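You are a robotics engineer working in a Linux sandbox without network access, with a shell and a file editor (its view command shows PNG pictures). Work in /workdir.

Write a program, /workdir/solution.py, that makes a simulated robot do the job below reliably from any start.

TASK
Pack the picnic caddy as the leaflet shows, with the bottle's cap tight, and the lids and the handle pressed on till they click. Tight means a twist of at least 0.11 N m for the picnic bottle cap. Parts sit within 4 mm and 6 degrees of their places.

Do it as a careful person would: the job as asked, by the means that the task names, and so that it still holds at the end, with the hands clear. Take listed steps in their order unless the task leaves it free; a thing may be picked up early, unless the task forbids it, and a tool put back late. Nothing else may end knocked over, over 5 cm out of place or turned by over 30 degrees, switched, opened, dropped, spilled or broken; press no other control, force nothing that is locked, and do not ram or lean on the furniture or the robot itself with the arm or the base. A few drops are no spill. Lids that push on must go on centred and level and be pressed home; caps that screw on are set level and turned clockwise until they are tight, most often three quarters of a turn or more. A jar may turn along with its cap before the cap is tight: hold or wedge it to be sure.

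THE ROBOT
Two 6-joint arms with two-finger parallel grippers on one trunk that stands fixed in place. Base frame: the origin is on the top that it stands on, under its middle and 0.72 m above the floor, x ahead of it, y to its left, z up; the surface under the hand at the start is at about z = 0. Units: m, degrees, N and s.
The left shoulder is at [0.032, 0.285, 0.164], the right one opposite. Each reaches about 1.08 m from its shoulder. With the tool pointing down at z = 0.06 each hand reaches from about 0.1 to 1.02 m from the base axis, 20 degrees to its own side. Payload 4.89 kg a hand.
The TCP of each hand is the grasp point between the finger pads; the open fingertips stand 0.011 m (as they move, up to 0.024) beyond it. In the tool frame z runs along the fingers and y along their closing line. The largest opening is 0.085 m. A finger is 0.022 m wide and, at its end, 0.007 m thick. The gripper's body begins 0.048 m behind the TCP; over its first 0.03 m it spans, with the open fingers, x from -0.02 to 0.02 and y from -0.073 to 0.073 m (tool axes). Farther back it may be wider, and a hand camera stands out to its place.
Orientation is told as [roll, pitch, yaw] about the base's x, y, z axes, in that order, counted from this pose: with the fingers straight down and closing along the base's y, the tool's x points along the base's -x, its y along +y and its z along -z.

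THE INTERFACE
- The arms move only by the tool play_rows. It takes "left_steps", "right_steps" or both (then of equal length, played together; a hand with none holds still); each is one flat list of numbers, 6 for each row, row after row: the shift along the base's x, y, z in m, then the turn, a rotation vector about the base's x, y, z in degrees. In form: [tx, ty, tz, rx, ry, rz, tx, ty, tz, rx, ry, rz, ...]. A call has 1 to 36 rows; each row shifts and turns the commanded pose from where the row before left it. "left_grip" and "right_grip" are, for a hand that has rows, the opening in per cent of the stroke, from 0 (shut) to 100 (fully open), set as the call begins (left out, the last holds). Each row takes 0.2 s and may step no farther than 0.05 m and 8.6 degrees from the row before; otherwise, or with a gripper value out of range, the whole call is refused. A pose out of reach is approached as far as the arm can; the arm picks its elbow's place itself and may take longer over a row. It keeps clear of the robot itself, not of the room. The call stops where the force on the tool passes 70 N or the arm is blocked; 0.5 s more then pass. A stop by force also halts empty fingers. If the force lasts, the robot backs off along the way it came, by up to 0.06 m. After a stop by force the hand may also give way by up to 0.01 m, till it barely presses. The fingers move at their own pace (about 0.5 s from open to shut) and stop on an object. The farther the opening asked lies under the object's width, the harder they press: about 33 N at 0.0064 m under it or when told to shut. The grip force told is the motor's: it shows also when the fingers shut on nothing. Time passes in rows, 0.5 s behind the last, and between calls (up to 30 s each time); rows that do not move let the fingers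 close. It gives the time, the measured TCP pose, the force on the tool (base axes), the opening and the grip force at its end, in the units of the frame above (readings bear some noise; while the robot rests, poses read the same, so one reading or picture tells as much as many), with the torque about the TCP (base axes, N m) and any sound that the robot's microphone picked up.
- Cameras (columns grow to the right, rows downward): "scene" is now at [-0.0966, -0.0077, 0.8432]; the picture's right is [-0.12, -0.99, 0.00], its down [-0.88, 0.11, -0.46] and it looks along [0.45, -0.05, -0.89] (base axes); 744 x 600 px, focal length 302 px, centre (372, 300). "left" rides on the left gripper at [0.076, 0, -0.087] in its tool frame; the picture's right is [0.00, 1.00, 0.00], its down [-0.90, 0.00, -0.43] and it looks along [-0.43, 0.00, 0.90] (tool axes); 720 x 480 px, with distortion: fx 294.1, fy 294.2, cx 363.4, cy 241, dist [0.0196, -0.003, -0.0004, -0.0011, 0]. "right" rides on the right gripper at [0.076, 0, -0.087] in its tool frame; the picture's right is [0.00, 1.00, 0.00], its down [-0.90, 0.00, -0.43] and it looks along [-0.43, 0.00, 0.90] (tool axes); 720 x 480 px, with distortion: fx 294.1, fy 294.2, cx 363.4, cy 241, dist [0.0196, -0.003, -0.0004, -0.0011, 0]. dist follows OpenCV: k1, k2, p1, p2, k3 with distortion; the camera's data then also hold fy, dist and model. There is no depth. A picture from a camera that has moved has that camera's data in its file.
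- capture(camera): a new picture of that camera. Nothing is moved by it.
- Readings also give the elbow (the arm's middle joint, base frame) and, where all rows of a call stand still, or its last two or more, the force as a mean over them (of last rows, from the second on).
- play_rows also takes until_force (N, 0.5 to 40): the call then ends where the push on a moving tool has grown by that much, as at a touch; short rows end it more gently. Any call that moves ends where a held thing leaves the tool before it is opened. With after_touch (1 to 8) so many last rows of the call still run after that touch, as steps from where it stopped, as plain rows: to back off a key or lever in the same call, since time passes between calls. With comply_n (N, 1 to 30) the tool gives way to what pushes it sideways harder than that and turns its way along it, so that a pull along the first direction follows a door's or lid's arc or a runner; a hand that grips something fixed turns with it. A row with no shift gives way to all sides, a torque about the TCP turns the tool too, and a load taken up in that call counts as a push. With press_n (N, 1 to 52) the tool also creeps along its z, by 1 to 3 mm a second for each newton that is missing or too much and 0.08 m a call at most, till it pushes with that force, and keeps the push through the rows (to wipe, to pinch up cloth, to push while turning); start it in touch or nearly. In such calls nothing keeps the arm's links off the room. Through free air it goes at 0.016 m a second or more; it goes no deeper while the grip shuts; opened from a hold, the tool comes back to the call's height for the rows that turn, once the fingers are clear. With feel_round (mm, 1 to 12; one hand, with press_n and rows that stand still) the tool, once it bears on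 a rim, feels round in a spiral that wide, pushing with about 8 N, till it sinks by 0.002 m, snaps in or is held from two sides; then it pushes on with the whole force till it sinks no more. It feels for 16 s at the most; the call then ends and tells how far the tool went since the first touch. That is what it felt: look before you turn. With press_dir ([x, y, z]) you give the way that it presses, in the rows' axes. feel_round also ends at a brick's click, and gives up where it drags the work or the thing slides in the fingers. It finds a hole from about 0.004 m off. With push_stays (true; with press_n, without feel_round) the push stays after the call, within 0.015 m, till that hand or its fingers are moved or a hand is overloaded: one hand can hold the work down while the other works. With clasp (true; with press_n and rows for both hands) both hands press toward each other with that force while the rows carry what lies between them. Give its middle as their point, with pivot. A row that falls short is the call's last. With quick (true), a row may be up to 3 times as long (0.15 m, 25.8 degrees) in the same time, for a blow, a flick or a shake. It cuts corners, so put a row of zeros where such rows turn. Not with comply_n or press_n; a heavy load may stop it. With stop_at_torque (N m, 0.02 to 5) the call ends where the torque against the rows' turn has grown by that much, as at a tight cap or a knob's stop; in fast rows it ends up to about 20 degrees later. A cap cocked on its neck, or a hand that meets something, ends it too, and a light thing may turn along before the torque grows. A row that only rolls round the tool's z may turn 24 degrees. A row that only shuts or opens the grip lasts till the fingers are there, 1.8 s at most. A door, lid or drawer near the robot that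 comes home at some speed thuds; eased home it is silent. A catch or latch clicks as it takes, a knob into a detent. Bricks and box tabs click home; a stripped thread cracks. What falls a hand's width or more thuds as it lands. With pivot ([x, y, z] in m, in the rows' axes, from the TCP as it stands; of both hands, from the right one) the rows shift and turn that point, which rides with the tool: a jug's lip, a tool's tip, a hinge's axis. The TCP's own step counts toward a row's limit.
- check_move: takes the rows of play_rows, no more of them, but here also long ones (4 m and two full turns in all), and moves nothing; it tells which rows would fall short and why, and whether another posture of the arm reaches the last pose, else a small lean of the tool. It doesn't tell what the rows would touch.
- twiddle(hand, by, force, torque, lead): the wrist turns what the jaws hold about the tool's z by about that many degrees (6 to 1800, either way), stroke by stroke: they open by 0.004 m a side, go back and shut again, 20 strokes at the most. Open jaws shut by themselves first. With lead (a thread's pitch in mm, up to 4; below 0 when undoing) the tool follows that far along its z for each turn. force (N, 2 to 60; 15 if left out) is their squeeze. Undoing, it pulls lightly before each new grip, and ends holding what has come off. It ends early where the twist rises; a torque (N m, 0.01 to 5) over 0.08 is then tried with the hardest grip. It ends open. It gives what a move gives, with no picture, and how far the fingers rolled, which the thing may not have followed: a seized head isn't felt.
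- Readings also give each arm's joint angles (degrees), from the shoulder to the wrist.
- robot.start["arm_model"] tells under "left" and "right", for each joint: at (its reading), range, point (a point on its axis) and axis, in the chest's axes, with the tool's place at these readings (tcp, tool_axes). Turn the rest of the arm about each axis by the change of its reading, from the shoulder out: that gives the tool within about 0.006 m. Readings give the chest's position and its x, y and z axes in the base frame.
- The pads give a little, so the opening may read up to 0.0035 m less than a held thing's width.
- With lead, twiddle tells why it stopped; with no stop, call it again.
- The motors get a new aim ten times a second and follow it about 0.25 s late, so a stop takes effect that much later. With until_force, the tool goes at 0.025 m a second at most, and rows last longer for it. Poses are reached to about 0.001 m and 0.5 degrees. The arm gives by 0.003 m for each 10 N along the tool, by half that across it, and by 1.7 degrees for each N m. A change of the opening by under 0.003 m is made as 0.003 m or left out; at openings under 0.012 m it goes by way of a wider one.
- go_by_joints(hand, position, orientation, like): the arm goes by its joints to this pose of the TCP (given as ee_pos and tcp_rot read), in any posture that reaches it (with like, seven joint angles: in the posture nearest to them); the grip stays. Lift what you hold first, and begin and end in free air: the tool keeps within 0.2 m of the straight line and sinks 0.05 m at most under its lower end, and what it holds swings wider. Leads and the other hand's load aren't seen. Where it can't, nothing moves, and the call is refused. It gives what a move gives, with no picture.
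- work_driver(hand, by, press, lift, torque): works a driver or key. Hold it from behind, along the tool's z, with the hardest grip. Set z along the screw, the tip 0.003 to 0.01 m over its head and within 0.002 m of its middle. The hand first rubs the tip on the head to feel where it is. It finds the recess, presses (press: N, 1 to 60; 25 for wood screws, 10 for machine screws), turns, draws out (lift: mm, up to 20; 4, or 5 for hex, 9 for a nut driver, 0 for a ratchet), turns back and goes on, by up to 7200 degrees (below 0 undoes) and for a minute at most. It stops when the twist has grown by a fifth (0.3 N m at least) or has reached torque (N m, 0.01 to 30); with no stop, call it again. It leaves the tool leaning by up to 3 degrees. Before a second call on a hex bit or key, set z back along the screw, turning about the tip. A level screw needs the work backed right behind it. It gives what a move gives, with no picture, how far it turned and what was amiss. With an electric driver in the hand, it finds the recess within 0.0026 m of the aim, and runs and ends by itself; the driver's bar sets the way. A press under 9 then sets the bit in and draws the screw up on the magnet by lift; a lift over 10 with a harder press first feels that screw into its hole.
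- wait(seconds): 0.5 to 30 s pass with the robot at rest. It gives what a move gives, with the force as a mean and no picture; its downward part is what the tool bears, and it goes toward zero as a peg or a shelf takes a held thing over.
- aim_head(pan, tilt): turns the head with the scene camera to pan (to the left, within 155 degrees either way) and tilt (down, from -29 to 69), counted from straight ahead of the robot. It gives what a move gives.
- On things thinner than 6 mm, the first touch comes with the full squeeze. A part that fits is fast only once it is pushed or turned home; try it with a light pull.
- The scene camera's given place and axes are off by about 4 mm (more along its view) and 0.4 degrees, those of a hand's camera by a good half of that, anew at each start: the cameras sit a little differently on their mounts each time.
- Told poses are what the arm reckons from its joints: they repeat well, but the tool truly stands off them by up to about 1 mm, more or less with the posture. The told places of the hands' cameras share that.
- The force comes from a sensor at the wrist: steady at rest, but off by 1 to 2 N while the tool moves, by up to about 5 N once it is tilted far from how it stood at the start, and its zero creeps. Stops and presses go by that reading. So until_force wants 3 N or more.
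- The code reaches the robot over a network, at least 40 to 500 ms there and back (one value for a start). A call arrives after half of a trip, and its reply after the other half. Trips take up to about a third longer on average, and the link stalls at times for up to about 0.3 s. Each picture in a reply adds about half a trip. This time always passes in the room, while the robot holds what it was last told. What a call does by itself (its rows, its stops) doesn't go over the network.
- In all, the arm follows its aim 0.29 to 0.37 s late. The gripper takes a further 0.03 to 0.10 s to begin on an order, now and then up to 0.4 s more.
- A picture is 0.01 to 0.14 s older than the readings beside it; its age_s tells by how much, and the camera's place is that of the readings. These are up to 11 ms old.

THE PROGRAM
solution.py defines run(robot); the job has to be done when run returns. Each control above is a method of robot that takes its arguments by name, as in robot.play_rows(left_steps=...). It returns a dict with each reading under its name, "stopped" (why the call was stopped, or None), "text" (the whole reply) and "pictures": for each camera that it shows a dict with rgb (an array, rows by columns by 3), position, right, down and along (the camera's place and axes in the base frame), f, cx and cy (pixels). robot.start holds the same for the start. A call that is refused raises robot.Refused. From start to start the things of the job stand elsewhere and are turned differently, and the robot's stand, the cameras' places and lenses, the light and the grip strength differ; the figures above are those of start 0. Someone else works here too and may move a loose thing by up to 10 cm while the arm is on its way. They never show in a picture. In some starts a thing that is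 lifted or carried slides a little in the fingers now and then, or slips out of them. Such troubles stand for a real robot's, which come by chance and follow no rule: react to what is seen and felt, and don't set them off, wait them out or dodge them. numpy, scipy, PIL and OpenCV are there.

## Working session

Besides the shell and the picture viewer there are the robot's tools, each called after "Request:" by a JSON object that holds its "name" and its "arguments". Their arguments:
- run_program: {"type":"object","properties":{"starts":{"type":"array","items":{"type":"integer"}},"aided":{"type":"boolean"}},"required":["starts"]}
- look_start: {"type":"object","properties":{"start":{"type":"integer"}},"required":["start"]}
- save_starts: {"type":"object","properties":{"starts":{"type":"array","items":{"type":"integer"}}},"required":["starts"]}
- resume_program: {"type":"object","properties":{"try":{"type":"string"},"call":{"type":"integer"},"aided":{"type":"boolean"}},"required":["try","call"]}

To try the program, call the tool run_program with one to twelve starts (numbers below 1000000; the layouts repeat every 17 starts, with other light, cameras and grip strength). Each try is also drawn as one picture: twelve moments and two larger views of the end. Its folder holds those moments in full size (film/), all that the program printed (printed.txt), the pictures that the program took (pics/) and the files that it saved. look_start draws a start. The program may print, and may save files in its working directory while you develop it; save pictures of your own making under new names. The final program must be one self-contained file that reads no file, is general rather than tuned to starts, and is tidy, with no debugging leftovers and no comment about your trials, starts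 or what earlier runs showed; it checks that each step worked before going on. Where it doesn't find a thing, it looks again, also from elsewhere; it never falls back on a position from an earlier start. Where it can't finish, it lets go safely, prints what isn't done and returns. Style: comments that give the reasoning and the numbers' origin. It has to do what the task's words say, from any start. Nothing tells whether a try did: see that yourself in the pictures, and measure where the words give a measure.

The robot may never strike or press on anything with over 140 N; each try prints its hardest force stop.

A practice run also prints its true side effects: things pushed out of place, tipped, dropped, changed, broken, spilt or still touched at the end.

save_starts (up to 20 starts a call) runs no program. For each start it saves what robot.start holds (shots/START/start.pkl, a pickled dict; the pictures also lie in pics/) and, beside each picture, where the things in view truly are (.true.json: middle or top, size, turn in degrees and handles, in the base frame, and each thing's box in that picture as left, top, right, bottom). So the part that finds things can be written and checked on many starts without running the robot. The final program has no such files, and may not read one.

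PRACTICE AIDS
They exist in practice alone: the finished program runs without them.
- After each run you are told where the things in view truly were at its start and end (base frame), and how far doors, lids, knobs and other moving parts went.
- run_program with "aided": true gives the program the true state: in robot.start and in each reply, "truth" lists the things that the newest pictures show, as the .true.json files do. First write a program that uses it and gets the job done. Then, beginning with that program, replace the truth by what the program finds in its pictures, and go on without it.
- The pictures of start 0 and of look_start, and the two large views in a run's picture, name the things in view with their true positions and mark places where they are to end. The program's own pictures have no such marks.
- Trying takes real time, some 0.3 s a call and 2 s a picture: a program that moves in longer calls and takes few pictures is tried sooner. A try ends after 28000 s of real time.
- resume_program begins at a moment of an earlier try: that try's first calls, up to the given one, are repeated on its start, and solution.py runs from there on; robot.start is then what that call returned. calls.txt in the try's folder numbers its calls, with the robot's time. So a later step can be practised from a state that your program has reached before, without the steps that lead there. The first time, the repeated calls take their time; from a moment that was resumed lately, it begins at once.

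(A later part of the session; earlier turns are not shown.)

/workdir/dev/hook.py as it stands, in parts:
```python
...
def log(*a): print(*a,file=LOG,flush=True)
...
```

Request:
{"name": "run_program", "arguments": {"starts": [2,3,6,7], "aided": true}}

```text
start 2: the program ran to its end; ended at 1132 s after 607 calls; force stops 0; side effects: picnic lid large is still touched; picture: runs/019_start2/film.png
truly, at the start (base frame, m): picnic caddy middle [0.37, 0.005, 0.018], turned 176.0 degrees; small picnic tub middle [0.215, -0.136, 0.025], turned 15.0 degrees; medium picnic tub middle [0.392, 0.465, 0.03], turned -51.0 degrees; large picnic tub middle [0.353, 0.281, 0.035], turned -25.0 degrees; picnic bottle middle [0.277, -0.534, 0.083], turned 169.0 degrees; picnic beaker middle [0.558, -0.292, 0.034], turned -50.0 degrees; picnic beaker middle [0.21, 0.162, 0.034], turned 81.0 degrees; picnic fork middle [0.282, -0.406, 0.074], turned -90.0 degrees; picnic spoon middle [0.278, -0.354, 0.073], turned -90.0 degrees; small tub lid middle [0.445, 0.294, 0.007], turned 113.0 degrees; medium tub lid middle [0.278, 0.425, 0.007], turned -129.0 degrees; large tub lid middle [0.219, 0.264, 0.007], turned -47.0 degrees; picnic bottle cap middle [0.145, -0.301, 0.011], turned 32.0 degrees; caddy handle middle [0.42, -0.4, 0.108], turned -90.0 degrees; leaflet middle [0.67, 0.256, 0.133], turned -91.0 degrees
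truly, at the end (base frame, m): picnic caddy middle [0.37, 0.005, 0.018], turned 176.0 degrees; small picnic tub middle [0.452, 0.041, 0.031], turned -48.0 degrees; medium picnic tub middle [0.374, 0.048, 0.036], turned -44.0 degrees; large picnic tub middle [0.293, 0.054, 0.041], turned -9.0 degrees; picnic bottle middle [0.448, -0.041, 0.089], turned -130.0 degrees; picnic beaker middle [0.288, -0.03, 0.077], turned -16.0 degrees; picnic beaker middle [0.288, -0.03, 0.04], turned 85.0 degrees; picnic fork middle [0.389, -0.047, 0.075], turned 176.0 degrees; picnic spoon middle [0.345, -0.044, 0.074], turned 176.0 degrees; small tub lid middle [0.452, 0.041, 0.053], turned 109.0 degrees; medium tub lid middle [0.374, 0.048, 0.063], turned 7.0 degrees; large tub lid middle [0.292, -0.363, 0.684], turned -7.0 degrees; picnic bottle cap middle [0.448, -0.041, 0.165], turned 91.0 degrees; caddy handle middle [0.42, -0.4, 0.108], turned -90.0 degrees
Setback: the large tub is not where it was.
Setback: there is no way to carry the large lid to its place.
Setback: there is no way to carry the large lid to its place.
Setback: there is no way to carry the large lid to its place.
Setback: there is no way to carry the large lid to its place.
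Not done: pack the large tub, pack the large lid, press the large lid home, pack the handle, press the handle home.
calls 607 shots 118 sim 1132s real 927s

start 3: the program ran to its end; ended at 1140 s after 600 calls; force stops 0; side effects: picnic lid large is still touched; picture: runs/019_start3/film.png
truly, at the start (base frame, m): picnic caddy middle [0.319, -0.044, 0.018], turned 10.0 degrees; small picnic tub middle [0.429, 0.129, 0.025], turned 90.0 degrees; medium picnic tub middle [0.346, 0.328, 0.03], turned 117.0 degrees; large picnic tub middle [0.305, 0.138, 0.035], turned -92.0 degrees; picnic bottle middle [0.424, -0.203, 0.083], turned -100.0 degrees; picnic beaker middle [0.511, 0.047, 0.034], turned 131.0 degrees; picnic fork middle [0.282, -0.456, 0.074], turned -90.0 degrees; picnic spoon middle [0.278, -0.404, 0.073], turned -90.0 degrees; small tub lid middle [0.505, 0.223, 0.007], turned 86.0 degrees; medium tub lid middle [0.18, 0.139, 0.007], turned 2.0 degrees; large tub lid middle [0.173, 0.296, 0.007], turned 1.0 degrees; picnic bottle cap middle [0.315, -0.29, 0.011], turned 23.0 degrees; caddy handle middle [0.42, -0.45, 0.108], turned -90.0 degrees; leaflet middle [0.668, 0.211, 0.133], turned -92.0 degrees; picnic gift box middle [0.71, -0.6, 0.105], turned -86.0 degrees
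truly, at the end (base frame, m): picnic caddy middle [0.319, -0.044, 0.018], turned 9.0 degrees; small picnic tub middle [0.248, -0.099, 0.031], turned -42.0 degrees; medium picnic tub middle [0.326, -0.085, 0.036], turned 76.0 degrees; large picnic tub middle [0.404, -0.072, 0.041], turned -42.0 degrees; picnic bottle middle [0.233, -0.017, 0.089], turned -79.0 degrees; picnic beaker middle [0.391, 0.009, 0.077], turned -102.0 degrees; picnic beaker middle [0.391, 0.009, 0.04], turned 131.0 degrees; picnic fork middle [0.289, 0.002, 0.075], turned 9.0 degrees; picnic spoon middle [0.332, 0.01, 0.074], turned 9.0 degrees; small tub lid middle [0.248, -0.099, 0.053], turned 155.0 degrees; medium tub lid middle [0.326, -0.085, 0.063], turned -27.0 degrees; large tub lid middle [0.294, -0.362, 0.684], turned 110.0 degrees; picnic bottle cap middle [0.233, -0.017, 0.168], turned 94.0 degrees; caddy handle middle [0.42, -0.45, 0.108], turned -90.0 degrees
Setback: the beaker is not where it was.
Setback: the large tub is not where it was.
Setback: there is no way to carry the large lid to its place.
Setback: there is no way to carry the large lid to its place.
Setback: there is no way to carry the large lid to its place.
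Setback: there is no way to carry the large lid to its place.
Not done: pack the large tub, pack the large lid, press the large lid home, pack the handle, press the handle home.
calls 600 shots 113 sim 1140s real 918s

start 6: the program ran to its end; ended at 990 s after 585 calls; force stops 0; side effects: none; picture: runs/019_start6/film.png
truly, at the start (base frame, m): picnic caddy middle [0.466, -0.039, 0.018], turned 89.0 degrees; small picnic tub middle [0.2, 0.204, 0.025], turned 16.0 degrees; medium picnic tub middle [0.294, 0.364, 0.03], turned 9.0 degrees; large picnic tub middle [0.346, 0.268, 0.035], turned 20.0 degrees; picnic bottle middle [0.234, 0.022, 0.083], turned -75.0 degrees; picnic beaker middle [0.156, -0.097, 0.034], turned -7.0 degrees; picnic beaker middle [0.493, 0.204, 0.034], turned 86.0 degrees; picnic fork middle [0.282, -0.356, 0.074], turned -90.0 degrees; picnic spoon middle [0.278, -0.304, 0.073], turned -90.0 degrees; small tub lid middle [0.516, 0.321, 0.007], turned -157.0 degrees; medium tub lid middle [0.292, 0.135, 0.007], turned -150.0 degrees; large tub lid middle [0.403, 0.139, 0.007], turned -118.0 degrees; picnic bottle cap middle [0.339, 0.049, 0.011], turned 172.0 degrees; caddy handle middle [0.42, -0.35, 0.108], turned -90.0 degrees; leaflet middle [0.666, 0.318, 0.133], turned -92.0 degrees
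truly, at the end (base frame, m): picnic caddy middle [0.466, -0.038, 0.018], turned 89.0 degrees; small picnic tub middle [0.507, -0.12, 0.031], turned -27.0 degrees; medium picnic tub middle [0.509, -0.039, 0.036], turned -13.0 degrees; large picnic tub middle [0.51, 0.041, 0.041], turned 8.0 degrees; picnic bottle middle [0.424, -0.117, 0.089], turned -128.0 degrees; picnic beaker middle [0.428, 0.043, 0.04], turned -59.0 degrees; picnic beaker middle [0.428, 0.044, 0.077], turned 89.0 degrees; picnic fork middle [0.415, -0.06, 0.075], turned 89.0 degrees; picnic spoon middle [0.416, -0.015, 0.074], turned 89.0 degrees; small tub lid middle [0.507, -0.12, 0.053], turned 62.0 degrees; medium tub lid middle [0.509, -0.039, 0.063], turned -130.0 degrees; large tub lid middle [0.51, 0.041, 0.073], turned -170.0 degrees; picnic bottle cap middle [0.424, -0.117, 0.165], turned 163.0 degrees; caddy handle middle [0.466, -0.038, 0.11], turned 89.0 degrees
The caddy is packed.
calls 585 shots 119 sim 990s real 866s

start 7: the program ran to its end; ended at 1749 s after 850 calls; force stops 0; side effects: picnic handle is still touched; picture: runs/019_start7/film.png
truly, at the start (base frame, m): picnic caddy middle [0.316, -0.027, 0.018], turned 175.0 degrees; small picnic tub middle [0.401, 0.105, 0.025], turned 163.0 degrees; medium picnic tub middle [0.507, 0.244, 0.03], turned 52.0 degrees; large picnic tub middle [0.531, -0.044, 0.035], turned 55.0 degrees; picnic bottle middle [0.516, -0.259, 0.083], turned 32.0 degrees; picnic beaker middle [0.334, 0.204, 0.034], turned -5.0 degrees; picnic fork middle [0.282, -0.356, 0.074], turned -90.0 degrees; picnic spoon middle [0.278, -0.304, 0.073], turned -90.0 degrees; small tub lid middle [0.402, 0.32, 0.007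], turned -59.0 degrees; medium tub lid middle [0.312, 0.333, 0.007], turned -178.0 degrees; large tub lid middle [0.121, 0.158, 0.007], turned -29.0 degrees; picnic bottle cap middle [0.499, -0.345, 0.011], turned 43.0 degrees; caddy handle middle [0.42, -0.35, 0.108], turned -90.0 degrees; leaflet middle [0.679, 0.253, 0.133], turned -94.0 degrees; picnic gift box middle [0.71, -0.5, 0.105], turned -86.0 degrees
truly, at the end (base frame, m): picnic caddy middle [0.316, -0.027, 0.018], turned 175.0 degrees; small picnic tub middle [0.401, 0.008, 0.031], turned 138.0 degrees; medium picnic tub middle [0.32, 0.015, 0.036], turned 77.0 degrees; large picnic tub middle [0.241, 0.023, 0.041], turned 82.0 degrees; picnic bottle middle [0.392, -0.073, 0.089], turned 57.0 degrees; picnic beaker middle [0.234, -0.061, 0.077], turned 91.0 degrees; picnic beaker middle [0.233, -0.06, 0.04], turned -10.0 degrees; picnic fork middle [0.334, -0.078, 0.075], turned 175.0 degrees; picnic spoon middle [0.29, -0.076, 0.074], turned 175.0 degrees; small tub lid middle [0.401, 0.008, 0.053], turned -84.0 degrees; medium tub lid middle [0.32, 0.015, 0.063], turned -44.0 degrees; large tub lid middle [0.241, 0.023, 0.073], turned -121.0 degrees; picnic bottle cap middle [0.392, -0.073, 0.165], turned 41.0 degrees; caddy handle middle [0.288, -0.34, 0.604], turned 112.0 degrees
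Setback: the handle does not go into its place.
Setback: the handle does not go into its place.
Setback: the handle does not go into its place.
Setback: the handle does not go into its place.
Not done: pack the handle, press the handle home.
calls 850 shots 182 sim 1749s real 1797s
```

```bash
cd /workdir
cat > sm <<'E'
#!/bin/bash
# sm run : one line per step
for d in runs/$1*; do echo "-- $d"; sed 's/  */ /g; s/\[ /[/g; s/ \]/]/g; s/'"'"'//g' $d/log.txt | awk '
/^==/ {if(l) print l; l=$0; sub(/== (pack )?(the )?/,"",l); next}
/^ plan/ {l=l" <"substr($2,1,1)$4">"; next}
/^ short/ {gsub(/[\[\]]/,""); l=l" z"int($4+($4>0?0.5:-0.5)); next}
/^ cap turned/ {l=l" turned "int($3)" sank "substr($5,1,4)" T"$NF; next}
/feel_round/ {l=l" FEEL"}
/heard: / {match($0,/heard: [a-z, ]*/); h=substr($0,RSTART+7,RLENGTH-7); f=""; if(match($0,/press_n: [0-9]*/)) f="@"substr($0,RSTART+9,RLENGTH-9); l=l" ("h f")"}
/left the tool/ {l=l" LEFT"}
/^SETBACK/ {l=l" !!"substr($0,9,60)}
END {print l}' | paste -sd';' | fold -w 2000; done
E
chmod +x sm; ./sm 019
```

```text
-- runs/019_start2
bottle <r0> z0;cap <l0> z0;tighten the cap <r0> turned 724 sank -6.0 T-0.01];beaker <l0> z0;beaker <r0> z0;spoon <r0> z30 z0;fork <r0> z30 z30 FEEL z0;small tub <r0> z0;medium tub <l0> z0;large tub <l0> z0;small lid <l0> z10 z10 FEEL (snap@10) z0;medium lid <r0> z1 (snap@25);large lid <r0> !!the large tub is not where it was;large tub !!there is no way to carry the large lid to its place;large tub !!there is no way to carry the large lid to its place;large tub !!there is no way to carry the large lid to its place;large tub !!there is no way to carry the large lid to its place
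-- runs/019_start3
bottle <r0> z0;cap <r0> z0;tighten the cap <r0> LEFT turned 377 sank -14. T-0.02];beaker <l0> z0;beaker <r20> !!the beaker is not where it was;beaker <r0> z0;spoon <r0> z0;fork <r0> z0;small tub <r0> z0;medium tub <l0> z0;large tub <l0> z0;small lid <l0> z1 (snap@25);medium lid <r0> z1 (snap@15);large lid <r0> !!the large tub is not where it was;large tub !!there is no way to carry the large lid to its place;large tub !!there is no way to carry the large lid to its place;large tub !!there is no way to carry the large lid to its place;large tub !!there is no way to carry the large lid to its place
-- runs/019_start6
bottle <r0> z0;cap <r0> z0;tighten the cap <r0> turned 739 sank -11. T0.01];beaker <r0> z0;beaker <l0> z0;spoon <r0> z0;fork <r0> z0;small tub <r0> z0;medium tub <r0> z0;large tub <l0> z1;small lid <l0> z1 (snap@15);medium lid <l0> z10 z10 FEEL (snap@10) z0;large lid <l0> z1 (snap@25);handle <r10> z3 (snap@25)
-- runs/019_start7
bottle <r0> z0;cap <r0> z13 z12 FEEL z12 z12 FEEL z12 z12 FEEL z0;tighten the cap <r0> turned 749 sank -11. T0.02];beaker <l0> z0;beaker <r0> z1;spoon <r0> z1;fork <r0> z0;small tub <l0> z0;medium tub <l0> z1;large tub <r0> z1;small lid <l0> z-1 (snap@25);medium lid <r0> z1 (snap@25);large lid <r0> z1 (snap@25);handle <r10> z29 z30 FEEL z29 z29 FEEL z29 z29 FEEL z29 !!the handle does not go into its place;handle z29 z30 FEEL z29 z29 FEEL z29 z30 FEEL z29 !!the handle does not go into its place;handle z29 z29 FEEL z29 z31 FEEL z29 z28 FEEL z29 !!the handle does not go into its place;handle z36 z30 FEEL z29 z24 FEEL z29 z29 FEEL z29 !!the handle does not go into its place
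```

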